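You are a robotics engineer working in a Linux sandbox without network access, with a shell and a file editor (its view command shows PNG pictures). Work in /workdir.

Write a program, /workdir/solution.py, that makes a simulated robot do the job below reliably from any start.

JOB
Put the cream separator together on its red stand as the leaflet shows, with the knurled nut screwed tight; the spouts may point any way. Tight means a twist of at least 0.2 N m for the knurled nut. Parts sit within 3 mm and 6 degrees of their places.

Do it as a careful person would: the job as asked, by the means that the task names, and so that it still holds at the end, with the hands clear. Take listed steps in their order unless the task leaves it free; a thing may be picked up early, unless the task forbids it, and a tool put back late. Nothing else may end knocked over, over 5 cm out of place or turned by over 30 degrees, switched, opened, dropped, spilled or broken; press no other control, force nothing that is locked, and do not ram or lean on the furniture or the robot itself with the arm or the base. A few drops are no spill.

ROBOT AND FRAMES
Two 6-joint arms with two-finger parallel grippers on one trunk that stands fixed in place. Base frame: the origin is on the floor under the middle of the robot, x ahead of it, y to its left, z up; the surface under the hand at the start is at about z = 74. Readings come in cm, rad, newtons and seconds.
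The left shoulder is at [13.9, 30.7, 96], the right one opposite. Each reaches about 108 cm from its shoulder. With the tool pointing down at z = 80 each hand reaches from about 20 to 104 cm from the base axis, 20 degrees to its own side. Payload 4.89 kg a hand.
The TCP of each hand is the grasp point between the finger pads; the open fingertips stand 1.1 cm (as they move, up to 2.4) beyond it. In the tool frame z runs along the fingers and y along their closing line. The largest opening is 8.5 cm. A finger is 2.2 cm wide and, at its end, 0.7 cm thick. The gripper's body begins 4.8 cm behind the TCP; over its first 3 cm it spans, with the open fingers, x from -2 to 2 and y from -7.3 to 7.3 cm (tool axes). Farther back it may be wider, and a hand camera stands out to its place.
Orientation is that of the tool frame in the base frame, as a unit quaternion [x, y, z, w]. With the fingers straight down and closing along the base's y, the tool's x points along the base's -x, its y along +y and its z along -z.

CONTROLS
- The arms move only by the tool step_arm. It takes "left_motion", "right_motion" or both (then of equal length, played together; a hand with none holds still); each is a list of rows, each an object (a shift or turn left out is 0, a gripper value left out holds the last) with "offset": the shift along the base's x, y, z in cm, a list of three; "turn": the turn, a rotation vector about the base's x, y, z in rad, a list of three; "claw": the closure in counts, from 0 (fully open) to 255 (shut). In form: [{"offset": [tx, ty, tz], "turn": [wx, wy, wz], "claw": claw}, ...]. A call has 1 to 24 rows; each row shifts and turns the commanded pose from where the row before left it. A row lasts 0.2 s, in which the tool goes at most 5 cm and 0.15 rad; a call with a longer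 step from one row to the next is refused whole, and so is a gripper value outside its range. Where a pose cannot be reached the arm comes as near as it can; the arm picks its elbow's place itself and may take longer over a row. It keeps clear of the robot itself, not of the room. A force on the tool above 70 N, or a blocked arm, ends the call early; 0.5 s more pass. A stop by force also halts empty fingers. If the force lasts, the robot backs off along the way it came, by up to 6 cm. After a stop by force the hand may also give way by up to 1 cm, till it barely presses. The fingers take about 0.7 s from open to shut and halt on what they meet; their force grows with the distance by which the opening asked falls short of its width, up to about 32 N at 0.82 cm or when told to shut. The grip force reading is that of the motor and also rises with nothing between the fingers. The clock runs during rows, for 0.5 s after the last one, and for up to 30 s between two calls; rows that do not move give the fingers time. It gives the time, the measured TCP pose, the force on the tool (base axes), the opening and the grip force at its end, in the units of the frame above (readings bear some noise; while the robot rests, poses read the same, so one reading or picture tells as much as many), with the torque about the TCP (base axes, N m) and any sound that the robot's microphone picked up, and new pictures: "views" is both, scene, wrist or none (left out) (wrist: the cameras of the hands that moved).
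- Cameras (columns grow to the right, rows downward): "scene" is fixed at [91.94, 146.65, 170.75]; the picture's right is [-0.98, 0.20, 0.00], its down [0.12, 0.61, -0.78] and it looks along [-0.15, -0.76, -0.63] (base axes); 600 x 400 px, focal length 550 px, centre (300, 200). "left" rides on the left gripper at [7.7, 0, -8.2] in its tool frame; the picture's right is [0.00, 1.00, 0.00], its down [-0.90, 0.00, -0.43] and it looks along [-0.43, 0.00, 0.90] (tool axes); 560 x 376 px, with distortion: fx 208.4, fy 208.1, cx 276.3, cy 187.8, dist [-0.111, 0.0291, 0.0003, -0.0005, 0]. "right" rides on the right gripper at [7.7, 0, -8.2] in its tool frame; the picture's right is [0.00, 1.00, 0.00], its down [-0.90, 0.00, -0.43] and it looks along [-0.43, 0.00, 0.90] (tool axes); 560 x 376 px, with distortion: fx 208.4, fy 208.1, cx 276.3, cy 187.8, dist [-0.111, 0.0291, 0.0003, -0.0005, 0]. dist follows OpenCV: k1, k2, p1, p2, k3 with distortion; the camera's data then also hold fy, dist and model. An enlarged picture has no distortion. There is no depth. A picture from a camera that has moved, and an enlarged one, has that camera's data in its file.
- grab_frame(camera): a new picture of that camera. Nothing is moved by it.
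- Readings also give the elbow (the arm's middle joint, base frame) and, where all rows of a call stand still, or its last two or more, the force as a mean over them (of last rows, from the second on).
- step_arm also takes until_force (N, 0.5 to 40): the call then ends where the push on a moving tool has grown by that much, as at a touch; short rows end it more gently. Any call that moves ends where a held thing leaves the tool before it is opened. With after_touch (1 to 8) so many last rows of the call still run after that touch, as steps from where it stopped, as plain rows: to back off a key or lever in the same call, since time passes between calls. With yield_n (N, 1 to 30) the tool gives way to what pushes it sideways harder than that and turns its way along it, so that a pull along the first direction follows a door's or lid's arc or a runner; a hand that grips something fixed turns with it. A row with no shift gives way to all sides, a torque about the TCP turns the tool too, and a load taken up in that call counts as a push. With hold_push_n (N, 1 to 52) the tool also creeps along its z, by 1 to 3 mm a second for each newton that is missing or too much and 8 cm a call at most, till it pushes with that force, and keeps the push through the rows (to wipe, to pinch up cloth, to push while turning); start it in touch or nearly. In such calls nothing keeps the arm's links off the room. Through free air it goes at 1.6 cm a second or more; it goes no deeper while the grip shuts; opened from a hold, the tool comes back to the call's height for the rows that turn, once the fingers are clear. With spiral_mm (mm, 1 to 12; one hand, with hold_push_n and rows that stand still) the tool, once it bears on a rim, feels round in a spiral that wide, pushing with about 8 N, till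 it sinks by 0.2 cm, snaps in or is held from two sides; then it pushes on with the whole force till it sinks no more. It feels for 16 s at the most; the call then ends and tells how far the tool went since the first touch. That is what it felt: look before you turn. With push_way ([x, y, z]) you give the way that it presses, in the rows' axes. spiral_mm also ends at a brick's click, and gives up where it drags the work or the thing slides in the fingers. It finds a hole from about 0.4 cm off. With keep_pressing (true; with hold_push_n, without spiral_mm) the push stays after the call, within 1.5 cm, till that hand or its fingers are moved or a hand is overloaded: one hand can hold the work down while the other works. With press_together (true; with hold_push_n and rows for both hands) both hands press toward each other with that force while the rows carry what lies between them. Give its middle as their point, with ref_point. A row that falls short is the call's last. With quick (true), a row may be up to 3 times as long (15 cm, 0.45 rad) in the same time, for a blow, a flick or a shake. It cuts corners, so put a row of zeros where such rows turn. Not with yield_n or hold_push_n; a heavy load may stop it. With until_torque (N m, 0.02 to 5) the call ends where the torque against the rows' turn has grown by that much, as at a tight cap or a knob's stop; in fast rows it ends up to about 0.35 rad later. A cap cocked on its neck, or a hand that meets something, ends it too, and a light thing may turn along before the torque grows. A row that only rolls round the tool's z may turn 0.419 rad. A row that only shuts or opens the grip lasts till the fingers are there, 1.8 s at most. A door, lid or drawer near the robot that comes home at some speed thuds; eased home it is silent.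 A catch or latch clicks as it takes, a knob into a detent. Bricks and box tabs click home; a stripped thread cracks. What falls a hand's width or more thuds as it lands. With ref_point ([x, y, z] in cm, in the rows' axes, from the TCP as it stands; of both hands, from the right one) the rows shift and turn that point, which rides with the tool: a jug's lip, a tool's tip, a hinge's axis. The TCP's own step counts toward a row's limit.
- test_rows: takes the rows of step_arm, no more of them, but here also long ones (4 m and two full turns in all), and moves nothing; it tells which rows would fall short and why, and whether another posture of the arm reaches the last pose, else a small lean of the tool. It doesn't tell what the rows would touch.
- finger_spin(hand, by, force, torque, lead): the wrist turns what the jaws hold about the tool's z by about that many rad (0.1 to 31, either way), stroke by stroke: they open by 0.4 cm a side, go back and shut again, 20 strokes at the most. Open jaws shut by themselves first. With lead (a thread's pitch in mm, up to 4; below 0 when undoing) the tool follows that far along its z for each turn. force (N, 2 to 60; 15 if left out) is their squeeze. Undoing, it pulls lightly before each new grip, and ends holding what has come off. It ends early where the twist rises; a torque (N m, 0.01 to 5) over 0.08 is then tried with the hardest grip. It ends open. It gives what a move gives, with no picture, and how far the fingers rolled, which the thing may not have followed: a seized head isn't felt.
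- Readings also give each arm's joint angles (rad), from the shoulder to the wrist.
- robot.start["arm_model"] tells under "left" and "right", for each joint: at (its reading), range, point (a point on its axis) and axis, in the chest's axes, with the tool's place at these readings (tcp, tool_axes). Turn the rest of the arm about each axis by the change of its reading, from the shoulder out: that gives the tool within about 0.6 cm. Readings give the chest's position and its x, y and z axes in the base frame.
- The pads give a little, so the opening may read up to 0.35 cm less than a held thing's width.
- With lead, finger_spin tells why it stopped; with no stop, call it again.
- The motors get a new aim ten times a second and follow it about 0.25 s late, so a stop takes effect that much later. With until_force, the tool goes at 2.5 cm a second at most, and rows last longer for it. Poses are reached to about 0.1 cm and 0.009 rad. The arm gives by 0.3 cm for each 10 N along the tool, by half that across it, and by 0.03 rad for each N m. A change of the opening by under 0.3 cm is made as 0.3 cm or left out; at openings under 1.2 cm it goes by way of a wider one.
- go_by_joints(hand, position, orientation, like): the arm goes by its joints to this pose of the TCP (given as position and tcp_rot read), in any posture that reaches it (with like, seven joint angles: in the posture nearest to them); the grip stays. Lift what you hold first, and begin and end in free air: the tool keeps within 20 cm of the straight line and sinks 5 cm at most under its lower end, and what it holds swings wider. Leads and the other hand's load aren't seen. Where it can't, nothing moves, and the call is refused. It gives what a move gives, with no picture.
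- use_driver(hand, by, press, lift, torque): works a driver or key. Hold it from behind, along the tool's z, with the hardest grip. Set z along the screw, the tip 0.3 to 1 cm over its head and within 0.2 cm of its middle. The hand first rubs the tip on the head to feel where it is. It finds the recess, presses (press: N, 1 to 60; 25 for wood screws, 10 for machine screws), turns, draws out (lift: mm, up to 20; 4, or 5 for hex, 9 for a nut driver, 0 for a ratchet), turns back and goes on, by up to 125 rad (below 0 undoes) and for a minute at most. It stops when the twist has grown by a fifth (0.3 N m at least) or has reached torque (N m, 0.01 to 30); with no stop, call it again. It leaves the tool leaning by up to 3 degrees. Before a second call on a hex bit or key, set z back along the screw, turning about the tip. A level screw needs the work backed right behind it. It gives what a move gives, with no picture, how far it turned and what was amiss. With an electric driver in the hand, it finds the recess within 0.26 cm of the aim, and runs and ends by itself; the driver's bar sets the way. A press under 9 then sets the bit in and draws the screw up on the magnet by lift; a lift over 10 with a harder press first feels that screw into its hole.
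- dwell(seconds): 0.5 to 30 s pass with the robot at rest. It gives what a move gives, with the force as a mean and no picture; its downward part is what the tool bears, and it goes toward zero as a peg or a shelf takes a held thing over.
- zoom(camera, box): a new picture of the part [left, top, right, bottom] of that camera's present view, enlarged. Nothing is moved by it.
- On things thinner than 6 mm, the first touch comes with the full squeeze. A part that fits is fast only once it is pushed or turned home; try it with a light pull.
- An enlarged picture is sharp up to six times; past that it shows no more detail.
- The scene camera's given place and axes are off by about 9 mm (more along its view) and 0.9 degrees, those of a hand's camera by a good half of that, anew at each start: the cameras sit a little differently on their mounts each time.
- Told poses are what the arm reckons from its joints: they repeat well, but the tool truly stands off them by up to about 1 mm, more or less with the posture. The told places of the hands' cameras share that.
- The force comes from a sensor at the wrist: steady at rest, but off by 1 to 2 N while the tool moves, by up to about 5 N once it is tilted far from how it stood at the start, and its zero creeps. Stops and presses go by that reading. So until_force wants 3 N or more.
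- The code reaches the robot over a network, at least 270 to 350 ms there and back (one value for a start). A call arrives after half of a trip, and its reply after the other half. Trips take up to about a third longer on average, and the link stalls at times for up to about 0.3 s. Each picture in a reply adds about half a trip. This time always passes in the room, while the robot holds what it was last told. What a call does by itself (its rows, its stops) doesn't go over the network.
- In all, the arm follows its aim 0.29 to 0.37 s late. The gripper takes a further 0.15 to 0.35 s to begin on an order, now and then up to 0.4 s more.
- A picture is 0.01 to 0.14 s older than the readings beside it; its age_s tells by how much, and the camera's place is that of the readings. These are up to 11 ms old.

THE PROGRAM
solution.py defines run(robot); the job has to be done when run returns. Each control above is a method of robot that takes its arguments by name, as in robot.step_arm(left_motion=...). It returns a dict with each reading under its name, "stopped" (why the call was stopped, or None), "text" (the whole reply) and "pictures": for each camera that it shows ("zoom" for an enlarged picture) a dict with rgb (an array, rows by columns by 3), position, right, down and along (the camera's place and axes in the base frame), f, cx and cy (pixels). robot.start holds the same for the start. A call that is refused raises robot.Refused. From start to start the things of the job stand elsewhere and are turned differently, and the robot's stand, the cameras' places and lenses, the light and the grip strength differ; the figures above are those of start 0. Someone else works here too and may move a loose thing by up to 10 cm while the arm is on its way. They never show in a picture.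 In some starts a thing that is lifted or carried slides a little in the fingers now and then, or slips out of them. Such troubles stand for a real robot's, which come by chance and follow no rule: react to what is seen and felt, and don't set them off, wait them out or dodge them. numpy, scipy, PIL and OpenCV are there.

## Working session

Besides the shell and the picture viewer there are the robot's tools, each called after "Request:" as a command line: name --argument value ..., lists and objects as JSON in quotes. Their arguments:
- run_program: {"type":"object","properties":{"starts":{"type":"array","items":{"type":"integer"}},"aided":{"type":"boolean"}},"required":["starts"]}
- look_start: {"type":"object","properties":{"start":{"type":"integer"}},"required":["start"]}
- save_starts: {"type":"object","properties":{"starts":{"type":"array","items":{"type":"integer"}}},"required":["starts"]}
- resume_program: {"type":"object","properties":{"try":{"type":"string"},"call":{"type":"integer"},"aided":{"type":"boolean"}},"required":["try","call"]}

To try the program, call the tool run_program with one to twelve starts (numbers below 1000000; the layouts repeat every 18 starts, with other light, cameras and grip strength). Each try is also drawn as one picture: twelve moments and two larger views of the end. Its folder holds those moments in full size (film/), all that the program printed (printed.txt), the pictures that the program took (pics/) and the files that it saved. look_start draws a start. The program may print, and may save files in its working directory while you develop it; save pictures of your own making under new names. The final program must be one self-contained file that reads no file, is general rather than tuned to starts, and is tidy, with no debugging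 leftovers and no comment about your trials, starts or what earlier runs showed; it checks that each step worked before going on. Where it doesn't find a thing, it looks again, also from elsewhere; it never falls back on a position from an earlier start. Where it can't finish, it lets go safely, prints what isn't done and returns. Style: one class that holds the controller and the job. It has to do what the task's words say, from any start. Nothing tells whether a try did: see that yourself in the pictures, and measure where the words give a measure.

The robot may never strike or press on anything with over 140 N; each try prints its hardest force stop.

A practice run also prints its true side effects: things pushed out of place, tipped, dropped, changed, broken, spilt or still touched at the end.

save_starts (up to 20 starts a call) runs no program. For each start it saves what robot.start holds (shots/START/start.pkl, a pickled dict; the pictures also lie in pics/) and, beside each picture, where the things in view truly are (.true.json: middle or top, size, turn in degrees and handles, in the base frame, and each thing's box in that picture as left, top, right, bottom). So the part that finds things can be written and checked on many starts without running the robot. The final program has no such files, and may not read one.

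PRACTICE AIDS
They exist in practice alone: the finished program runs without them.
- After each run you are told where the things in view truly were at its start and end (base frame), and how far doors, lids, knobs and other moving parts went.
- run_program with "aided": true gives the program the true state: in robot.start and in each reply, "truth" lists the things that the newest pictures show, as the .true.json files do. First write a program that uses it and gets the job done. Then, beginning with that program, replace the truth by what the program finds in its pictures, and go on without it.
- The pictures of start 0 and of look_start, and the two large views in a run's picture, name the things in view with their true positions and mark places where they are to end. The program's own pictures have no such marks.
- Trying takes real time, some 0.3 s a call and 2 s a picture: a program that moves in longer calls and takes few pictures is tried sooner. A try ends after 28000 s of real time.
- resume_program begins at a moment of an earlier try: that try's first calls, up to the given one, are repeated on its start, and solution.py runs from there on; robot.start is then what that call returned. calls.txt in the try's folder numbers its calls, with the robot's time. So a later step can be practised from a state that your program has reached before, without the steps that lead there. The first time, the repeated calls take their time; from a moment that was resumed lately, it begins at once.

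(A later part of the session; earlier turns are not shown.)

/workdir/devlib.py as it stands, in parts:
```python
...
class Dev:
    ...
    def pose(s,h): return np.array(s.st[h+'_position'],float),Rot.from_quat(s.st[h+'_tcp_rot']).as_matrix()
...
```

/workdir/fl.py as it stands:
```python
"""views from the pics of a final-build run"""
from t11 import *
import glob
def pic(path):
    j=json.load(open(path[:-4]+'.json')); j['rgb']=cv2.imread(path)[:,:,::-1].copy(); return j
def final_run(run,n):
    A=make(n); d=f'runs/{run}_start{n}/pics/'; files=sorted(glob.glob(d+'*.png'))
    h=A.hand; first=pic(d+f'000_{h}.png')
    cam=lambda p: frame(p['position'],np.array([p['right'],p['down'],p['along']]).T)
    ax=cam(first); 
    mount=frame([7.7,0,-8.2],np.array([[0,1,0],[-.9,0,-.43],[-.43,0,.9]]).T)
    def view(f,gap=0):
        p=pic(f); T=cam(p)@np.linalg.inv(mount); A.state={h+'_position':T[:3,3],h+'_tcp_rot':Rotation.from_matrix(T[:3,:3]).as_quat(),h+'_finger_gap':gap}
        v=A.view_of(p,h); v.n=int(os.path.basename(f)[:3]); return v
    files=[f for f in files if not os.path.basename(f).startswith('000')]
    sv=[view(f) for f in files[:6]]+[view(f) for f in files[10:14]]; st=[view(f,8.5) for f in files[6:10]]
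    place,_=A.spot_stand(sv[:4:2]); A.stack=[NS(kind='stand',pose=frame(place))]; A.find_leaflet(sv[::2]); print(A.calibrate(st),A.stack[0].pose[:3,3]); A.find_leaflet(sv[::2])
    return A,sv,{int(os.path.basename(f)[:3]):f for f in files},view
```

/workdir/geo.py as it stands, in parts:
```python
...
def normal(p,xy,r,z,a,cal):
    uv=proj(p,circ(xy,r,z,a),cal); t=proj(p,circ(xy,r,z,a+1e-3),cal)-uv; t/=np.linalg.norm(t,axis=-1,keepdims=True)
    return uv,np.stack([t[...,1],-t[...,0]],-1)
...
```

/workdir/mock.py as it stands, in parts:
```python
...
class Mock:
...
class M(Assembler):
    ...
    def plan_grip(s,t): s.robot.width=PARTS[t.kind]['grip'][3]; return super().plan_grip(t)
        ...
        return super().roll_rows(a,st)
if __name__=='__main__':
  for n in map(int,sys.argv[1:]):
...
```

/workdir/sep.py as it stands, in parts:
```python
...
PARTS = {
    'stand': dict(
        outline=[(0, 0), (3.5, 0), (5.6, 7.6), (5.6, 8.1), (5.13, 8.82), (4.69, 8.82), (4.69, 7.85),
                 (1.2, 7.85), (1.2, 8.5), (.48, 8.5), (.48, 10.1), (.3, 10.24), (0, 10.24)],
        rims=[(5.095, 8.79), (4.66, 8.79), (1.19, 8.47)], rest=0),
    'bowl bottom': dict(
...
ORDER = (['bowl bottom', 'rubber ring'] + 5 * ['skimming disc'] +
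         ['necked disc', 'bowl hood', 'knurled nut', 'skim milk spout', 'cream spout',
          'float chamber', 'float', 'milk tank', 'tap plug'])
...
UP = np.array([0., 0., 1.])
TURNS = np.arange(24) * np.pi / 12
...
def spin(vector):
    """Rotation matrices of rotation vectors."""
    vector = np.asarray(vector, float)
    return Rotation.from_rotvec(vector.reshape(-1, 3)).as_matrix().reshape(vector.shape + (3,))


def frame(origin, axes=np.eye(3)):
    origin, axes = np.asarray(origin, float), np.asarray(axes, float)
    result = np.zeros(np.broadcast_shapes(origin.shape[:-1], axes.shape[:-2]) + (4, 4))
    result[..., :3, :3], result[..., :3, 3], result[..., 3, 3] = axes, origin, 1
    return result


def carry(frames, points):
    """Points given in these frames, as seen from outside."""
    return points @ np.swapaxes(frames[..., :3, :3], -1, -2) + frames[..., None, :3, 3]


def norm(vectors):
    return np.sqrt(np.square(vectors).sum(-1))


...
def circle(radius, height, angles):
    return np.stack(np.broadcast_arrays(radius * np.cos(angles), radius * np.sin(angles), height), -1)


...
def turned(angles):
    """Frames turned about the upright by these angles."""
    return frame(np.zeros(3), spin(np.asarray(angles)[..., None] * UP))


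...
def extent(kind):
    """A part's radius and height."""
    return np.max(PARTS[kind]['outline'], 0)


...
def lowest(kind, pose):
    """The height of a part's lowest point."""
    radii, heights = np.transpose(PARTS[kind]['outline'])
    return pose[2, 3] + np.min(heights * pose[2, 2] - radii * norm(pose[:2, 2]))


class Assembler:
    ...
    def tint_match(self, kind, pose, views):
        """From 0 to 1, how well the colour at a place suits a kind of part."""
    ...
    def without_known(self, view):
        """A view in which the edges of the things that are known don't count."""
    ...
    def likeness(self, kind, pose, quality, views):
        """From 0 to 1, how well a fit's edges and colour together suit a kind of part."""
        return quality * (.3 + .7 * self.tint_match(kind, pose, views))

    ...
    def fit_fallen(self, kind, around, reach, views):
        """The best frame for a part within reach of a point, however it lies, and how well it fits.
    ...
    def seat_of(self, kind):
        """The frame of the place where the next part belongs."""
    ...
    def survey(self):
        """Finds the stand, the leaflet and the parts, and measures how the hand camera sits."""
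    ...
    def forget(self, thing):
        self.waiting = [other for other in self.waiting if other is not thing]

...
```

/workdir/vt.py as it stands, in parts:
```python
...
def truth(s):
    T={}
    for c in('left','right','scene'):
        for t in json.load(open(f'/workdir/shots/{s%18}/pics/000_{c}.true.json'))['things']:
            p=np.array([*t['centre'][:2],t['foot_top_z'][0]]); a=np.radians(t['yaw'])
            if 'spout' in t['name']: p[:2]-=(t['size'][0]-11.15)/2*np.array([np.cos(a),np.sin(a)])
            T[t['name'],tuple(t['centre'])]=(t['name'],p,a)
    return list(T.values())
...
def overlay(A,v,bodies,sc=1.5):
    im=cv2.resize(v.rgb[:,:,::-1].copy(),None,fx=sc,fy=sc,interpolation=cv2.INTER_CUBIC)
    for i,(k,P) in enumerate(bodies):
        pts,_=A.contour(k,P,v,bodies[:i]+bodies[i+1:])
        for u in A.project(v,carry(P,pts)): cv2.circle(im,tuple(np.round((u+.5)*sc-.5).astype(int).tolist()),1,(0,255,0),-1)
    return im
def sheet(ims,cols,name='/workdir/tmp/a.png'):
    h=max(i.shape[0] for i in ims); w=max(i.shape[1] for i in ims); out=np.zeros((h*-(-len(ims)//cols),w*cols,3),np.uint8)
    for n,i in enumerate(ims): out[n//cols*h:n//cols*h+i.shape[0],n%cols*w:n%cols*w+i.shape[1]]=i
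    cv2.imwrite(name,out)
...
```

```bash
cd /workdir && for d in runs/022_*; do echo "== $d"; grep -h -E "DROP|PRINT|GIVEUP|FALLEN" $d/log.txt | cut -c1-190 | awk '{k=$3 $4 $5 $6 $7 $8; if(k!=p) print; p=k}' | head -24; done | cut -c1-170 | head -230
```

```text
== runs/022_start0
 45    94 DROP rubber ring 0 [63.55  2.36 95.87]
 45    94 PRINT Trying again: the rubber ring slipped from the fingers
 72   153 DROP skimming disc 0 [48.23 20.72 98.27]
 72   153 PRINT Trying again: the skimming disc slipped from the fingers
 97   201 DROP skimming disc 1 [ 42.15  26.76 101.62]
 97   201 PRINT Trying again: the skimming disc slipped from the fingers
122   250 DROP skimming disc 2 [ 45.01  16.52 101.6 ]
122   250 PRINT Trying again: the skimming disc slipped from the fingers
147   300 DROP skimming disc 1 [ 36.17  20.69 101.55]
147   300 PRINT Trying again: the skimming disc slipped from the fingers
172   352 DROP skimming disc 6 [ 44.32  21.18 101.6 ]
172   352 PRINT Trying again: the skimming disc slipped from the fingers
205   396 FALLEN skimming disc [39.83 19.07] 11 [45.92 17.59 75.75] low 74.31 tilt 153 q 0.56 like 0.52 TRUE [44.3 16.4] [73.3, 80.1] tilt 135 yaw -91.0
205   396 PRINT Trying again: the skimming disc is out of reach
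238   457 FALLEN skimming disc [39.83 19.07] 11 [45.9  17.55 75.79] low 74.35 tilt 153 q 0.56 like 0.53 TRUE [44.3 16.4] [73.3, 80.1] tilt 135 yaw -91.0
238   457 PRINT Trying again: the skimming disc is out of reach
271   520 FALLEN skimming disc [39.83 19.07] 11 [45.82 17.58 75.88] low 74.44 tilt 152 q 0.57 like 0.53 TRUE [44.3 16.4] [73.3, 80.1] tilt 135 yaw -91.0
271   520 PRINT Trying again: the skimming disc is out of reach
304   583 FALLEN skimming disc [39.83 19.07] 11 [45.78 17.59 75.95] low 74.50 tilt 152 q 0.56 like 0.53 TRUE [44.3 16.4] [73.3, 80.1] tilt 135 yaw -91.0
304   583 PRINT Trying again: the skimming disc is out of reach
337   647 FALLEN skimming disc [39.83 19.07] 11 [45.83 17.63 75.97] low 74.52 tilt 151 q 0.56 like 0.51 TRUE [44.3 16.4] [73.3, 80.1] tilt 135 yaw -91.0
337   647 PRINT Trying again: the skimming disc is out of reach
390   735 FALLEN skimming disc [39.83 19.07] 11 [45.75 17.63 76.16] low 74.72 tilt 152 q 0.58 like 0.54 TRUE [44.3 16.4] [73.3, 80.1] tilt 135 yaw -91.0
390   735 PRINT Trying again: the skimming disc is out of reach
== runs/022_start10
 33    71 PRINT Trying again: the skim milk spout is not where it was
 49   109 DROP tap plug 6 [53.19 -1.53 91.44]
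 49   109 PRINT Trying again: the tap plug slipped from the fingers
 64   145 GIVEUP the skim milk spout is out of reach
== runs/022_start11
 59   130 PRINT Trying again: the float chamber is not where it was
 97   210 PRINT Trying again: the milk tank slipped from the fingers
122   260 DROP tap plug 4 [ 50.79  -5.8  118.25]
122   260 PRINT Trying again: the tap plug slipped from the fingers
149   311 PRINT The separator is put together.
== runs/022_start14
 46    93 DROP rubber ring 2 [ 55.22   7.64 102.2 ]
 46    93 PRINT Trying again: the rubber ring slipped from the fingers
 72   153 DROP skimming disc 6 [ 61.88  27.01 101.6 ]
 72   153 PRINT Trying again: the skimming disc slipped from the fingers
 77   159 FALLEN skimming disc [52.76 22.23] 2.4 [51.8  22.26 76.46] low 74.99 tilt 149 q 0.82 like 0.53 TRUE [42.1 22.5] [76.4, 78.5] tilt 0 yaw -131.0
 77   159 PRINT Trying again: the skimming disc is out of reach
117   216 FALLEN skimming disc [52.94 21.22] 2.4 [52.77 22.4  75.13] low 74.07 tilt 178 q 0.85 like 0.55 TRUE [42.1 22.5] [76.4, 78.5] tilt 0 yaw -131.0
117   216 PRINT Trying again: the skimming disc is out of reach
140   250 FALLEN skimming disc [53.08 21.14] 2.4 [51.83 21.95 76.55] low 75.06 tilt 147 q 0.85 like 0.55 TRUE [48.5 16.9] [81.7, 83.8] tilt 0 yaw -131.0
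140   250 PRINT Trying again: the skimming disc is out of reach
163   284 FALLEN skimming disc [53.07 21.14] 2.4 [52.79 22.37 75.12] low 74.06 tilt 178 q 0.84 like 0.55 TRUE [42.1 22.5] [76.4, 78.5] tilt 0 yaw -131.0
163   284 PRINT Trying again: the skimming disc is out of reach
186   317 FALLEN skimming disc [53.07 21.17] 2.4 [52.77 22.4  75.16] low 74.10 tilt 178 q 0.86 like 0.56 TRUE [42.1 22.5] [76.4, 78.5] tilt 0 yaw -131.0
186   317 PRINT Trying again: the skimming disc is out of reach
209   351 FALLEN skimming disc [53.09 21.13] 2.4 [52.78 22.4  75.15] low 74.08 tilt 178 q 0.84 like 0.55 TRUE [42.1 22.5] [76.4, 78.5] tilt 0 yaw -131.0
209   351 PRINT Trying again: the skimming disc is out of reach
209   351 GIVEUP the skimming disc could not be fitted
218   370 DROP skimming disc 2 [ 44.96  23.66 101.53]
218   370 PRINT Trying again: the skimming disc slipped from the fingers
243   420 DROP skimming disc 1 [ 43.06  10.54 101.64]
243   420 PRINT Trying again: the skimming disc slipped from the fingers
268   470 DROP skimming disc 3 [ 42.15  18.92 101.52]
268   470 PRINT Trying again: the skimming disc slipped from the fingers
293   523 DROP skimming disc 4 [ 39.43  14.68 101.44]
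== runs/022_start2
 46    95 DROP rubber ring 2 [ 63.6   -1.64 102.22]
 46    95 PRINT Trying again: the rubber ring slipped from the fingers
 51   105 FALLEN rubber ring [62.31  0.13] 2.4 [61.8   0.52 76.18] low 74.17 tilt 150 q 0.89 like 0.58 TRUE [62.2  0.5] [76.0, 76.3] tilt 0 yaw -140.0
 51   105 PRINT Trying again: the rubber ring is out of reach
 74   142 FALLEN rubber ring [62.97 -1.73] 2.4 [62.17  0.54 76.41] low 75.85 tilt 6 q 0.61 like 0.42 TRUE [62.2  0.5] [76.0, 76.3] tilt 0 yaw -140.0
100   205 DROP skimming disc 2 [ 48.84  18.5  101.61]
100   205 PRINT Trying again: the skimming disc slipped from the fingers
125   256 DROP skimming disc 1 [ 40.82  23.27 101.56]
125   256 PRINT Trying again: the skimming disc slipped from the fingers
150   309 DROP skimming disc 7 [ 54.88  22.09 101.63]
150   309 PRINT Trying again: the skimming disc slipped from the fingers
206   391 FALLEN skimming disc [50.84 19.15] 11 [48.36  9.61 75.1 ] low 74.03 tilt 178 q 0.90 like 0.58 TRUE [40.1 11.3] [81.6, 83.9] tilt 2 yaw -138.0
206   391 PRINT Trying again: the skimming disc is out of reach
239   450 FALLEN skimming disc [50.84 19.15] 11 [48.36  9.56 74.98] low 73.91 tilt 178 q 0.89 like 0.58 TRUE [40.1 11.3] [81.6, 83.9] tilt 2 yaw -138.0
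239   450 PRINT Trying again: the skimming disc is out of reach
272   511 FALLEN skimming disc [50.84 19.15] 11 [48.34  9.62 75.2 ] low 74.14 tilt 178 q 0.88 like 0.58 TRUE [40.1 11.3] [81.6, 83.9] tilt 2 yaw -138.0
272   511 PRINT Trying again: the skimming disc is out of reach
305   572 FALLEN skimming disc [50.84 19.15] 11 [48.34  9.62 75.15] low 74.08 tilt 178 q 0.88 like 0.58 TRUE [40.1 11.3] [81.6, 83.9] tilt 2 yaw -138.0
305   572 PRINT Trying again: the skimming disc is out of reach
338   634 FALLEN skimming disc [50.84 19.15] 11 [48.32  9.62 75.15] low 74.10 tilt 179 q 0.88 like 0.57 TRUE [40.1 11.3] [81.6, 83.9] tilt 2 yaw -138.0
338   634 PRINT Trying again: the skimming disc is out of reach
371   693 FALLEN skimming disc [50.84 19.15] 11 [48.36  9.62 75.11] low 74.03 tilt 178 q 0.89 like 0.58 TRUE [40.1 11.3] [81.6, 83.9] tilt 2 yaw -138.0
371   693 PRINT Trying again: the skimming disc is out of reach
371   693 GIVEUP the skimming disc could not be fitted
== runs/022_start3
 46    97 DROP rubber ring 1 [ 47.17 -30.76  99.19]
 46    97 PRINT Trying again: the rubber ring slipped from the fingers
 72   150 DROP skimming disc 2 [ 50.87 -23.35 101.57]
 72   150 PRINT Trying again: the skimming disc slipped from the fingers
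 97   199 DROP skimming disc 5 [ 60.53 -20.3  101.74]
 97   199 PRINT Trying again: the skimming disc slipped from the fingers
102   205 FALLEN skimming disc [ 57.97 -17.5 ] 2.4 [ 55.97 -18.47  75.95] low 73.54 tilt 32 q 0.57 like 0.50 TRUE [ 56.3 -18.1] [74.0, 76.0] tilt 180 yaw -33.0
105   214 FALLEN skimming disc [ 55.97 -18.47] 2.4 [ 56.38 -18.18  75.06] low 74.03 tilt 179 q 0.85 like 0.55 TRUE [ 56.3 -18.1] [74.0, 76.0] tilt 180 yaw -33.0
105   214 PRINT Trying again: the skimming disc is out of reach
111   227 FALLEN skimming disc [ 57.95 -17.5 ] 2.4 [ 56.37 -18.21  74.97] low 73.93 tilt 179 q 0.79 like 0.51 TRUE [ 56.3 -18.1] [74.0, 76.0] tilt 180 yaw -33.0
111   227 PRINT Trying again: the skimming disc is out of reach
116   235 FALLEN skimming disc [ 58.06 -17.72] 2.4 [ 56.32 -18.22  75.  ] low 73.97 tilt 180 q 0.79 like 0.51 TRUE [ 56.3 -18.1] [74.0, 76.0] tilt 180 yaw -33.0
116   235 PRINT Trying again: the skimming disc is out of reach
124   246 FALLEN skimming disc [ 58.08 -17.75] 2.4 [ 56.36 -18.21  75.  ] low 73.97 tilt 180 q 0.79 like 0.51 TRUE [ 56.3 -18.1] [74.0, 76.0] tilt 180 yaw -33.0
124   246 PRINT Trying again: the skimming disc is out of reach
129   254 FALLEN skimming disc [ 57.97 -17.47] 2.4 [ 56.34 -18.19  75.06] low 74.01 tilt 179 q 0.78 like 0.51 TRUE [ 56.3 -18.1] [74.0, 76.0] tilt 180 yaw -33.0
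129   254 PRINT Trying again: the skimming disc is out of reach
137   266 FALLEN skimming disc [ 58.06 -17.72] 2.4 [ 56.38 -18.22  74.98] low 73.95 tilt 180 q 0.79 like 0.51 TRUE [ 56.3 -18.1] [74.0, 76.0] tilt 180 yaw -33.0
137   266 PRINT Trying again: the skimming disc is out of reach
142   274 FALLEN skimming disc [ 58.   -17.55] 2.4 [ 55.99 -18.45  75.96] low 73.54 tilt 33 q 0.58 like 0.52 TRUE [ 56.3 -18.1] [74.0, 76.0] tilt 180 yaw -33.0
145   283 FALLEN skimming disc [ 55.99 -18.45] 2.4 [ 56.39 -18.21  75.16] low 74.11 tilt 179 q 0.87 like 0.57 TRUE [ 56.3 -18.1] [74.0, 76.0] tilt 180 yaw -33.0
145   283 PRINT Trying again: the skimming disc is out of reach
145   283 GIVEUP the skimming disc could not be fitted
154   302 DROP skimming disc 1 [ 39.26 -22.13 101.59]
== runs/022_start4
 45    94 DROP rubber ring 3 [ 42.22 -32.81 102.1 ]
 45    94 PRINT Trying again: the rubber ring slipped from the fingers
 71   147 DROP skimming disc 1 [ 46.06 -23.88 101.57]
 71   147 PRINT Trying again: the skimming disc slipped from the fingers
 96   197 DROP skimming disc 4 [ 54.45 -18.5  101.58]
 96   197 PRINT Trying again: the skimming disc slipped from the fingers
129   243 FALLEN skimming disc [ 50.55 -16.91] 11 [ 48.15 -15.69  77.71] low 75.00 tilt 42 q 0.83 like 0.80 TRUE [ 48.1 -15.8] [74.5, 81.3] tilt 42 yaw -155.0
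151   310 DROP skimming disc 2 [ 40.58 -23.59 101.53]
151   310 PRINT Trying again: the skimming disc slipped from the fingers
176   364 DROP skimming disc 6 [ 52.4  -19.42 101.58]
176   364 PRINT Trying again: the skimming disc slipped from the fingers
181   369 FALLEN skimming disc [ 46.45 -15.42] 2.4 [ 45.92 -14.63  78.12] low 75.05 tilt 66 q 0.56 like 0.52 TRUE [ 47.1 -14.9] [74.8, 81.1] tilt 46 yaw -142.0
183   376 FALLEN skimming disc [ 45.92 -14.63] 2.4 [ 47.17 -14.96  77.9 ] low 75.10 tilt 46 q 0.82 like 0.62 TRUE [ 47.1 -14.9] [74.8, 81.1] tilt 46 yaw -142.0
206   430 DROP skimming disc 0 [ 29.65 -14.27  98.24]
206   430 PRINT Trying again: the skimming disc slipped from the fingers
231   482 DROP necked disc 1 [ 29.15 -22.84 104.87]
231   482 PRINT Trying again: the necked disc slipped from the fingers
246   513 PRINT The separator is put together.
== runs/022_start5
 46    96 DROP rubber ring 3 [ 59.23   8.03 102.29]
 46    96 PRINT Trying again: the rubber ring slipped from the fingers
 74   160 DROP skimming disc 3 [ 52.52  19.03 101.61]
 74   160 PRINT Trying again: the skimming disc slipped from the fingers
 99   210 DROP skimming disc 6 [ 55.7   27.01 101.59]
 99   210 PRINT Trying again: the skimming disc slipped from the fingers
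104   215 FALLEN skimming disc [50.16 25.49] 2.4 [49.62 25.83 75.52] low 74.09 tilt 153 q 0.81 like 0.53 TRUE [50.  25.6] [74.0, 76.0] tilt 180 yaw -93.0
104   215 PRINT Trying again: the skimming disc is out of reach
118   235 FALLEN skimming disc [51.15 26.86] 2.4 [50.07 25.56 75.41] low 74.32 tilt 177 q 0.83 like 0.54 TRUE [50.  25.6] [74.0, 76.0] tilt 180 yaw -93.0
118   235 PRINT Trying again: the skimming disc is out of reach
135   261 FALLEN skimming disc [50.81 27.03] 2.4 [49.53 26.02 75.81] low 74.34 tilt 150 q 0.87 like 0.56 TRUE [50.  25.6] [74.0, 76.0] tilt 180 yaw -93.0
135   261 PRINT Trying again: the skimming disc is out of reach
152   287 FALLEN skimming disc [50.87 27.02] 2.4 [50.07 25.54 75.41] low 74.33 tilt 177 q 0.80 like 0.52 TRUE [50.  25.6] [74.0, 76.0] tilt 180 yaw -93.0
152   287 PRINT Trying again: the skimming disc is out of reach
166   307 FALLEN skimming disc [51.08 26.94] 2.4 [50.08 25.54 75.37] low 74.29 tilt 177 q 0.82 like 0.53 TRUE [50.  25.6] [74.0, 76.0] tilt 180 yaw -93.0
166   307 PRINT Trying again: the skimming disc is out of reach
183   334 FALLEN skimming disc [50.85 27.03] 2.4 [50.08 25.56 75.38] low 74.30 tilt 177 q 0.82 like 0.53 TRUE [50.  25.6] [74.0, 76.0] tilt 180 yaw -93.0
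183   334 PRINT Trying again: the skimming disc is out of reach
197   354 FALLEN skimming disc [51.06 26.9 ] 2.4 [50.07 25.53 75.38] low 74.29 tilt 177 q 0.81 like 0.53 TRUE [50.  25.6] [74.0, 76.0] tilt 180 yaw -93.0
197   354 PRINT Trying again: the skimming disc is out of reach
197   354 GIVEUP the skimming disc could not be fitted
206   373 DROP skimming disc 1 [ 42.7    9.24 101.55]
206   373 PRINT Trying again: the skimming disc slipped from the fingers
216   386 FALLEN skimming disc [50.87 26.24] 2.4 [50.08 25.52 75.35] low 74.26 tilt 177 q 0.81 like 0.53 TRUE [50.  25.6] [74.0, 76.0] tilt 180 yaw -93.0
== runs/022_start6
 46    95 DROP rubber ring 4 [ 69.51   5.14 102.25]
 46    95 PRINT Trying again: the rubber ring slipped from the fingers
 56   113 PRINT Trying again: the fingers met something over the rubber ring
107   218 DROP skimming disc 4 [ 54.84  20.86 101.56]
107   218 PRINT Trying again: the skimming disc slipped from the fingers
130   253 FALLEN skimming disc [49.12 14.85] 2.4 [49.11 16.54 77.75] low 75.06 tilt 42 q 0.73 like 0.67 TRUE [49.  16.4] [74.8, 80.9] tilt 42 yaw -109.0
152   305 DROP skimming disc 0 [42.36 21.63 98.35]
152   305 PRINT Trying again: the skimming disc slipped from the fingers
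176   356 DROP skimming disc 1 [ 42.41   9.58 101.54]
176   356 PRINT Trying again: the skimming disc slipped from the fingers
201   408 DROP skimming disc 2 [ 39.18  17.06 101.61]
201   408 PRINT Trying again: the skimming disc slipped from the fingers
226   463 DROP skimming disc 5 [ 41.55  16.14 101.6 ]
226   463 PRINT Trying again: the skimming disc slipped from the fingers
259   511 FALLEN skimming disc [37.22 13.57] 11 [35.28 11.69 77.38] low 75.06 tilt 30 q 0.75 like 0.75 TRUE [35.2 11.6] [74.6, 80.3] tilt 29 yaw -158.0
281   576 DROP necked disc 4 [ 43.55   9.85 104.88]
281   576 PRINT Trying again: the necked disc slipped from the fingers
314   620 FALLEN necked disc [40.01  6.68] 11 [39.9   7.01 76.84] low 74.93 tilt 117 q 0.67 like 0.62 TRUE [39.9  7. ] [72.9, 81.2] tilt 119 yaw 80.0
314   620 PRINT Trying again: the necked disc is out of reach
347   683 FALLEN necked disc [40.01  6.68] 11 [39.88  7.02 76.85] low 74.94 tilt 116 q 0.66 like 0.63 TRUE [39.9  7. ] [72.9, 81.2] tilt 119 yaw 80.0
347   683 PRINT Trying again: the necked disc is out of reach
380   747 FALLEN necked disc [40.01  6.68] 11 [39.91  6.99 76.76] low 74.83 tilt 116 q 0.65 like 0.61 TRUE [39.9  7. ] [72.9, 81.2] tilt 119 yaw 80.0
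380   747 PRINT Trying again: the necked disc is out of reach
413   808 FALLEN necked disc [40.01  6.68] 11 [39.88  7.02 76.83] low 74.91 tilt 116 q 0.66 like 0.62 TRUE [39.9  7. ] [72.9, 81.2] tilt 119 yaw 80.0
== runs/022_start7
 36    85 DROP tap plug 5 [ 38.24 -29.41 113.53]
 36    85 PRINT Trying again: the tap plug slipped from the fingers
 44   102 FALLEN tap plug [ 30.99 -31.65] 2.4 [ 31.38 -32.9   74.65] low 73.66 tilt 91 q 0.23 like 0.18 TRUE [ 37.2 -33.8] [73.3, 76.2] tilt 87 yaw 122.0
 44   102 PRINT Trying again: the tap plug is not where it was
 80   160 FALLEN tap plug [ 35.2  -30.59] 11 [ 37.17 -33.86  74.64] low 73.76 tilt 85 q 0.64 like 0.52 TRUE [ 37.2 -33.8] [73.3, 76.2] tilt 87 yaw 122.0
 80   160 PRINT Trying again: the tap plug is out of reach
116   221 FALLEN tap plug [ 35.2  -30.59] 11 [ 37.19 -33.85  74.63] low 73.74 tilt 85 q 0.65 like 0.53 TRUE [ 37.2 -33.8] [73.3, 76.2] tilt 87 yaw 122.0
116   221 PRINT Trying again: the tap plug is out of reach
152   287 FALLEN tap plug [ 35.2  -30.59] 11 [ 37.18 -33.86  74.61] low 73.71 tilt 85 q 0.65 like 0.54 TRUE [ 37.2 -33.8] [73.3, 76.2] tilt 87 yaw 122.0
152   287 PRINT Trying again: the tap plug is out of reach
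188   350 FALLEN tap plug [ 35.2  -30.59] 11 [ 37.17 -33.85  74.65] low 73.77 tilt 85 q 0.64 like 0.53 TRUE [ 37.2 -33.8] [73.3, 76.2] tilt 87 yaw 122.0
188   350 PRINT Trying again: the tap plug is out of reach
224   411 FALLEN tap plug [ 35.2  -30.59] 11 [ 37.19 -33.87  74.59] low 73.71 tilt 85 q 0.65 like 0.53 TRUE [ 37.2 -33.8] [73.3, 76.2] tilt 87 yaw 122.0
224   411 PRINT Trying again: the tap plug is out of reach
260   477 FALLEN tap plug [ 35.2  -30.59] 11 [ 37.16 -33.86  74.67] low 73.79 tilt 85 q 0.66 like 0.54 TRUE [ 37.2 -33.8] [73.3, 76.2] tilt 87 yaw 122.0
260   477 PRINT Trying again: the tap plug is out of reach
260   477 GIVEUP the skim milk spout could not be fitted
== runs/022_start8
 33    72 PRINT Trying again: the bowl bottom slipped from the fingers
 58   120 DROP rubber ring 5 [ 59.67  16.51 102.27]
 58   120 PRINT Trying again: the rubber ring slipped from the fingers
 86   180 DROP skimming disc 5 [ 59.8   24.11 101.44]
 86   180 PRINT Trying again: the skimming disc slipped from the fingers
100   199 FALLEN skimming disc [52.26 31.09] 2.4 [51.32 29.66 75.1 ] low 74.04 tilt 178 q 0.84 like 0.55 TRUE [51.2 29.7] [74.0, 76.0] tilt 180 yaw 115.0
100   199 PRINT Trying again: the skimming disc is out of reach
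114   220 FALLEN skimming disc [52.19 31.14] 2.4 [51.38 29.62 75.35] low 74.26 tilt 177 q 0.82 like 0.53 TRUE [51.2 29.7] [74.0, 76.0] tilt 180 yaw 115.0
114   220 PRINT Trying again: the skimming disc is out of reach
128   240 FALLEN skimming disc [52.03 31.25] 2.4 [51.38 29.63 75.34] low 74.25 tilt 177 q 0.80 like 0.52 TRUE [51.2 29.7] [74.0, 76.0] tilt 180 yaw 115.0
128   240 PRINT Trying again: the skimming disc is out of reach
142   260 FALLEN skimming disc [52.26 31.12] 2.4 [51.37 29.63 75.39] low 74.31 tilt 177 q 0.83 like 0.54 TRUE [51.2 29.7] [74.0, 76.0] tilt 180 yaw 115.0
142   260 PRINT Trying again: the skimming disc is out of reach
156   281 FALLEN skimming disc [52.17 31.16] 2.4 [51.37 29.63 75.32] low 74.23 tilt 177 q 0.83 like 0.54 TRUE [51.2 29.7] [74.0, 76.0] tilt 180 yaw 115.0
156   281 PRINT Trying again: the skimming disc is out of reach
170   300 FALLEN skimming disc [52.06 31.22] 2.4 [51.36 29.58 75.37] low 74.28 tilt 177 q 0.83 like 0.54 TRUE [51.2 29.7] [74.0, 76.0] tilt 180 yaw 115.0
170   300 PRINT Trying again: the skimming disc is out of reach
187   325 FALLEN skimming disc [52.23 31.04] 2.4 [51.36 29.66 75.09] low 74.03 tilt 178 q 0.83 like 0.54 TRUE [51.2 29.7] [74.0, 76.0] tilt 180 yaw 115.0
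187   325 PRINT Trying again: the skimming disc is out of reach
187   325 GIVEUP the skimming disc could not be fitted
196   346 DROP skimming disc 1 [ 44.05  21.19 101.47]
196   346 PRINT Trying again: the skimming disc slipped from the fingers
201   352 FALLEN skimming disc [52.06 31.24] 2.4 [51.38 29.6  75.37] low 74.28 tilt 177 q 0.81 like 0.53 TRUE [51.2 29.7] [74.0, 76.0] tilt 180 yaw 115.0
201   352 PRINT Trying again: the skimming disc is out of reach
== runs/022_start9
 51   110 PRINT Trying again: the cream spout slipped from the fingers
120   205 FALLEN cream spout [70.04 32.4 ] 11 [75.88 25.21 79.63] low 73.99 tilt 86 q 0.18 like 0.12 TRUE [70.03 32.27] [87.9, 92.4] tilt 4 yaw -4.0
129   219 PRINT Trying again: the cream spout is nowhere to be seen
162   264 FALLEN cream spout [70.04 32.4 ] 11 [75.9  25.18 79.36] low 73.76 tilt 88 q 0.20 like 0.13 TRUE [70.03 32.27] [87.9, 92.4] tilt 4 yaw -4.0
162   264 GIVEUP the cream spout is nowhere to be seen
```

```bash
cd /workdir && cat > t34.py <<'E'
"""how often a fallen part has a grip"""
from mock import *
def world(n,kind):
    r=Mock(n); A=M(r); r.A=A; A.B=n in(3,4,7); A.T=truth(n); A.note=[]; A.j=0; r.width=0
    A.survey(); k=ORDER.index(kind)
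    for kk in ORDER[:k]:
        t=next(t for t in A.waiting if t.kind==kk); A.forget(t); A.stack.append(NS(kind=kk,pose=A.seat_of(kk)))
    t=next(t for t in A.waiting if t.kind==kind); A.forget(t)
    return A,t
def stable(kind):
    h=extent(kind)[1]; T=frame(np.zeros(3),spin(np.outer(np.radians(np.arange(181)),(0,1,0))))@frame(-UP*h/2)
    r=np.array([-lowest(kind,p) for p in T]); i=np.flatnonzero(r==minimum_filter1d(r,9,mode='mirror')); return i,T,r
def falls(A,t,tilt,rng,N):
    kind=t.kind; _,T,r=stable(kind); home=t.pose[:3,3]; st=A.stack[0].pose[:3,3]; out=[]
    while len(out)<N:
        p=home+(st-home)*rng.uniform(0,1)+rng.normal(size=3)*7; p[2]=74+r[tilt]
        P=frame(p)@turned(rng.uniform(0,6.28))@T[tilt]
        pts=carry(P,np.vstack([circle(rr,z,TURNS[::3]) for rr,z in PARTS[kind]['outline']]))
        if any((norm(pts[:,:2]-o.pose[:2,3])<(7 if o.kind=='stand' else extent(o.kind)[0])).any() for o in A.stack[:1]+A.waiting): continue
        if any((norm(pts[:,:2]-h[:2])<min(h[2],4.5)).any() for h in A.holders): continue
        l=carry(np.linalg.inv(A.leaflet),pts)
        if ((abs(l[:,0])<21)&(l[:,1]>0)).any() or l[:,1].min()<-38: continue
        out.append(P)
    return out
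if __name__=='__main__':
  rng=np.random.default_rng(1)
  for kind in sys.argv[1:]:
    print(kind,stable(kind)[0])
    for n in (8,0,3):
      A,t=world(n,kind)
      for tilt in stable(kind)[0]:
        if tilt==180 and kind in('tap plug','bowl bottom') or tilt==0 and kind=='tap plug': continue
        ok=0; bad=[]; rooms=[]
        for P in falls(A,t,tilt,rng,25):
            th=NS(kind=kind,pose=P,goal=A.seat_of(kind)); A.waiting.append(th)
            try: g=A.plan_grip(th); ok+=1
            except RuntimeError: bad.append(P[:2,3].round(0).tolist()+[round(float(np.degrees(np.arctan2(P[1,2],P[0,2]))))])
            A.forget(th); A.empty_places=[]
        print('  layout',n,'tilt',tilt,ok,'/25',bad[:4] if ok else '')
E
python3 t34.py 'tap plug' 'bowl bottom' 'bowl hood' 'knurled nut' 'float' 'necked disc' 'skimming disc' 2>&1 | cut -c1-170
```

```text
tap plug [  0  87 180]
  layout 8 tilt 87 7 /25 [[68.0, 15.0, 112], [50.0, 17.0, 10], [70.0, 15.0, 109], [58.0, 22.0, -11]]
  layout 0 tilt 87 16 /25 [[51.0, 17.0, -73], [46.0, 22.0, 42], [48.0, 25.0, -142], [67.0, 23.0, 9]]
  layout 3 tilt 87 7 /25 [[56.0, -23.0, -3], [61.0, -42.0, 152], [73.0, -15.0, -31], [53.0, -35.0, -13]]
bowl bottom [  0 110 180]
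  layout 8 tilt 0 25 /25 []
  layout 8 tilt 110 11 /25 [[49.0, 34.0, -157], [51.0, 38.0, -29], [53.0, 33.0, -25], [48.0, 36.0, -83]]
  layout 0 tilt 0 24 /25 [[72.0, 21.0, 0]]
  layout 0 tilt 110 8 /25 [[60.0, 42.0, 58], [77.0, 46.0, 136], [57.0, 34.0, 50], [53.0, 44.0, -69]]
  layout 3 tilt 0 25 /25 []
  layout 3 tilt 110 8 /25 [[61.0, -21.0, -180], [61.0, -17.0, -68], [66.0, -12.0, -175], [67.0, -13.0, -125]]
bowl hood [  0 120 180]
  layout 8 tilt 0 22 /25 [[70.0, 22.0, 0], [71.0, 22.0, 0], [69.0, 20.0, 0]]
  layout 8 tilt 120 8 /25 [[78.0, 27.0, -97], [56.0, 17.0, -37], [59.0, 26.0, -109], [66.0, 14.0, 107]]
  layout 8 tilt 180 0 /25 
  layout 0 tilt 0 24 /25 [[70.0, 21.0, 0]]
  layout 0 tilt 120 4 /25 [[57.0, 18.0, 34], [63.0, 24.0, -35], [68.0, 22.0, -177], [48.0, 27.0, 127]]
  layout 0 tilt 180 0 /25 
  layout 3 tilt 0 22 /25 [[64.0, -33.0, 0], [63.0, -36.0, 0], [64.0, -37.0, 0]]
  layout 3 tilt 120 5 /25 [[52.0, -29.0, 12], [59.0, -25.0, 54], [61.0, -38.0, 56], [60.0, -36.0, 153]]
  layout 3 tilt 180 0 /25 
knurled nut [  0  90 180]
  layout 8 tilt 0 19 /25 [[67.0, 6.0, 0], [53.0, -1.0, 0], [63.0, 1.0, 0], [64.0, 1.0, 0]]
  layout 8 tilt 90 14 /25 [[80.0, 37.0, -155], [64.0, 15.0, 62], [66.0, 23.0, -62], [76.0, 22.0, -130]]
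  layout 8 tilt 180 0 /25 
  layout 0 tilt 0 18 /25 [[70.0, 23.0, 0], [74.0, 25.0, 0], [73.0, 25.0, 0], [68.0, 22.0, 0]]
  layout 0 tilt 90 13 /25 [[47.0, -4.0, 57], [76.0, 19.0, -165], [70.0, 15.0, 54], [67.0, -0.0, 64]]
  layout 0 tilt 180 0 /25 
  layout 3 tilt 0 17 /25 [[65.0, -39.0, 0], [70.0, -34.0, 0], [63.0, -35.0, 0], [70.0, -36.0, 0]]
  layout 3 tilt 90 8 /25 [[50.0, -44.0, -104], [62.0, -39.0, -111], [59.0, -41.0, 150], [57.0, -39.0, -179]]
  layout 3 tilt 180 0 /25 
float [  0 143 180]
  layout 8 tilt 0 24 /25 [[69.0, 21.0, 0]]
  layout 8 tilt 143 0 /25 
  layout 8 tilt 180 0 /25 
  layout 0 tilt 0 24 /25 [[79.0, 30.0, 0]]
  layout 0 tilt 143 0 /25 
  layout 0 tilt 180 0 /25 
  layout 3 tilt 0 22 /25 [[84.0, -25.0, 0], [63.0, -36.0, 0], [64.0, -38.0, 0]]
  layout 3 tilt 143 0 /25 
  layout 3 tilt 180 0 /25 
necked disc [  0 118 180]
  layout 8 tilt 0 25 /25 []
  layout 8 tilt 118 10 /25 [[54.0, 20.0, 63], [57.0, 12.0, 95], [51.0, 20.0, -156], [35.0, 19.0, -8]]
  layout 8 tilt 180 0 /25 
  layout 0 tilt 0 25 /25 []
  layout 0 tilt 118 9 /25 [[58.0, 34.0, -15], [54.0, 33.0, -68], [58.0, 27.0, 177], [59.0, 15.0, 159]]
  layout 0 tilt 180 0 /25 
  layout 3 tilt 0 24 /25 [[67.0, -35.0, 0]]
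  layout 3 tilt 118 10 /25 [[60.0, -20.0, 179], [64.0, -40.0, 46], [51.0, -28.0, 156], [61.0, -22.0, -153]]
  layout 3 tilt 180 0 /25 
skimming disc [  0 180]
  layout 8 tilt 0 23 /25 [[59.0, 29.0, 0], [73.0, 18.0, 0]]
  layout 8 tilt 180 0 /25 
  layout 0 tilt 0 23 /25 [[60.0, 29.0, 0], [61.0, 27.0, 0]]
  layout 0 tilt 180 0 /25 
  layout 3 tilt 0 22 /25 [[63.0, -27.0, 0], [70.0, -37.0, 0], [62.0, -28.0, 0]]
  layout 3 tilt 180 0 /25 
```

```bash
cd /workdir && cat > t35.py <<'E'
from fl import *
A,sv,F,view=final_run('028',116)
for k in ORDER[:-1]: A.stack.append(NS(kind=k,pose=A.seat_of(k)))
V={n:A.without_known(view(F[n])) for n in sorted(F) if 368<=n<=400}
for n in (369,394,397,400):
    T=V[n].boxes[0][0]; print(n,T[:3,3],T[:3,2], 'aim', (T@frame([5.8-.23*22,0,22]))[:3,3])
near=[V[n] for n in (394,397,400)]
around=np.mean([(v.boxes[0][0]@frame([5.8-.23*22,0,22]))[:3,3] for v in near],0); around[2]=74; print(around)
true,q=A.fit_fallen('tap plug',np.array([51,24,74.]),3,near); print('true',q,A.likeness('tap plug',true,q,near),A.tint_match('tap plug',true,near))
for i in range(3):
    pose,q=A.fit_fallen('tap plug',around,11,near); print(carry(pose,UP[None]*4.75)[0],q,A.likeness('tap plug',pose,q,near))
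sheet([overlay(A,v,[('tap plug',pose)],1) for v in near],2)
E
python3 t35.py
```

```text
True [69.61 32.81 74.01]
369 [58.5  19.69 95.65] [ 0.19  0.05 -0.98] aim [62.05 20.52 73.94]
394 [ 62.93  26.36 109.14] [ 0.01 -0.   -1.  ] aim [62.33 26.52 87.14]
397 [56.89 20.67 96.04] [-0. -0. -1.] aim [56.12 20.5  74.05]
400 [ 64.55  15.55 101.52] [ 0. -0. -1.] aim [63.88 15.76 79.52]
[60.78 20.93 74.  ]
true 0.6387435925924265 0.5418076358336456 0.7831994875051654
[51.16 24.14 74.9 ] 0.6379766987120681 0.5396949677361497
[51.16 24.14 74.88] 0.6381271609765105 0.5469215712647203
[51.16 24.14 74.89] 0.6378351155901977 0.54095164541639
```

View /workdir/tmp/a.png

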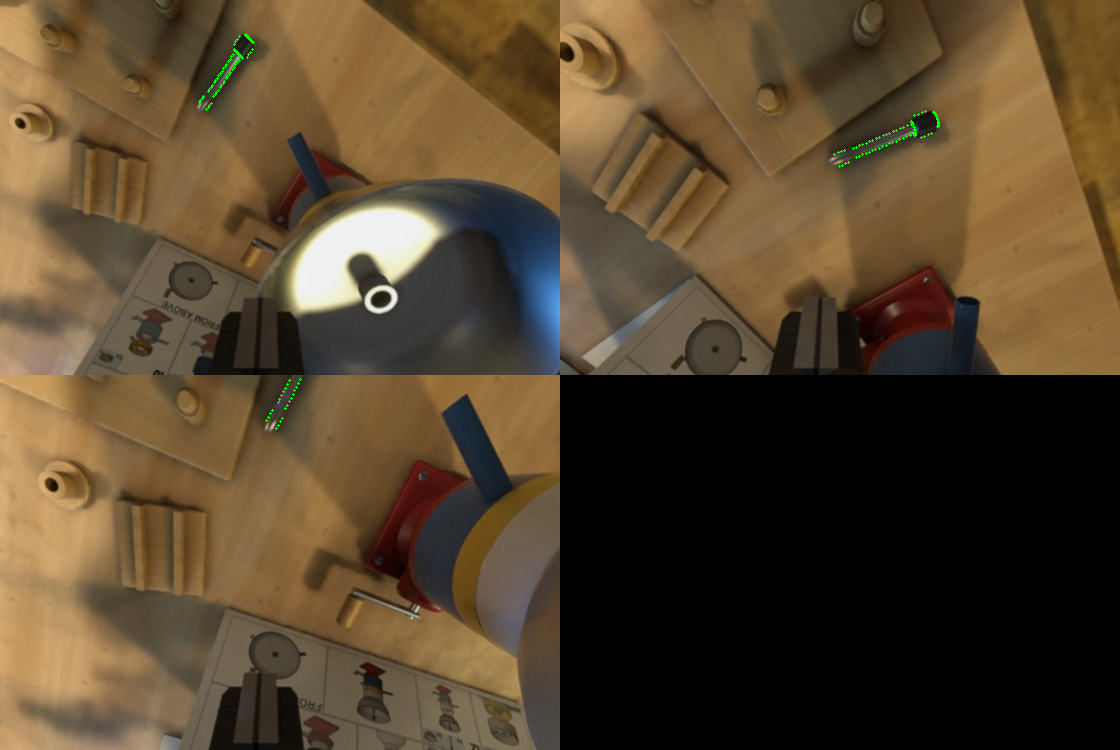

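```bash
cd /workdir && for d in runs/01[0-4]_* runs/02[1-3]_*; do [ -f $d/log.txt ] && python3 - $d <<'E'
import sys,re
L=open(sys.argv[1]+'/log.txt').read().split('\n')
for i,l in enumerate(L):
    if 'slipped' in l and 'PRINT' in l and not any('DROP' in x for x in L[i-2:i]):
        g=[x for x in L[:i] if ' grip ' in x][-1]; c=[x for x in L[:i] if 'play' in x and 'STOP' not in x][-1]
        print(sys.argv[1][5:],l[l.index('the'):].replace(' slipped from the fingers',''),'| grip',g[:9],g[g.index('['):][:22],'| last',re.sub(r' F .* gap',' gap',L[i-1])[:120])
E
done
```

```text
010_start8 the skim milk spout | grip  37    76 [110.87  45.37  82.24  | last  45    90    play l 19 {} [95.99 45.   97.99] gap 0.0 | STOP stopped in row 7 (left hand): the held thing left the tool;
013_start20 the knurled nut | grip 155   329 [ 54.59 -11.86  76.62  | last 162   343    play l 25 [ 54.59 -11.92  92.7 ] gap 0.0 | STOP row 5 (left hand): the held thing left the t
013_start25 the skim milk spout | grip 223   577 [102.29 -44.19  82.32  | last 230   596    play r 2 [102.35 -44.16  85.34] gap 0.0 | STOP row 2 (right hand): the held thing left the 
013_start27 the knurled nut | grip 152   334 [ 52.81 -14.87  76.61  | last 159   349    text heard: thud
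013_start32 the float | grip 259   602 [66.45 45.15 77.87 -0. | last 266   620    play l 23 [68.01 50.29 92.7 ] gap 0.0 | STOP row 5 (left hand): the held thing left the t
013_start34 the skimming disc | grip  52   110 [47.3  19.21 77.79  0. | last  58   123    play l 4 [47.48 19.27 83.13] gap 4.56 | STOP row 4 (left hand): the held thing left the t
014_start1 the bowl hood | grip 175   363 [59.19 27.25 82.26  0. | last 181   374    play l 2 [59.3  27.34 85.27] gap 0.0 | STOP row 2 (left hand): the held thing left the t
014_start8 the skimming disc | grip  92   187 [53.02 23.85 75.96  0. | last 104   211    play l 16 force=5 [69.82 32.82 94.18] gap 0.0 | STOP row 3 (left hand): the force on the tool cha
014_start8 the bowl hood | grip 198   393 [61.69 22.13 82.24 -0. | last 204   427    play l 2 [61.87 22.29 85.19] gap 0.0 | STOP row 2 (left hand): the held thing left the t
014_start8 the bowl hood | grip 219   448 [61.15 23.98 82.24 -0. | last 226   462    text heard: thud
021_start41 the skim milk spout | grip  27    53 [107.73  49.85  82.36  | last  35    75    text heard: thud
022_start11 the milk tank | grip  90   194 [90.68 55.73 81.84 -0. | last  97   210    text heard: thud
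022_start8 the bowl bottom | grip  27    56 [50.39 30.68 82.63 -0. | last  33    72    play l 2 [50.37 30.8  85.71] gap 0.61 | STOP row 2 (left hand): the held thing left the t
022_start9 the cream spout | grip  44    96 [82.94 50.13 78.17  0. | last  51   110    play l 14 [79.64 47.22 99.8 ] gap 0.0 | STOP row 8 (left hand): the held thing left the t
```

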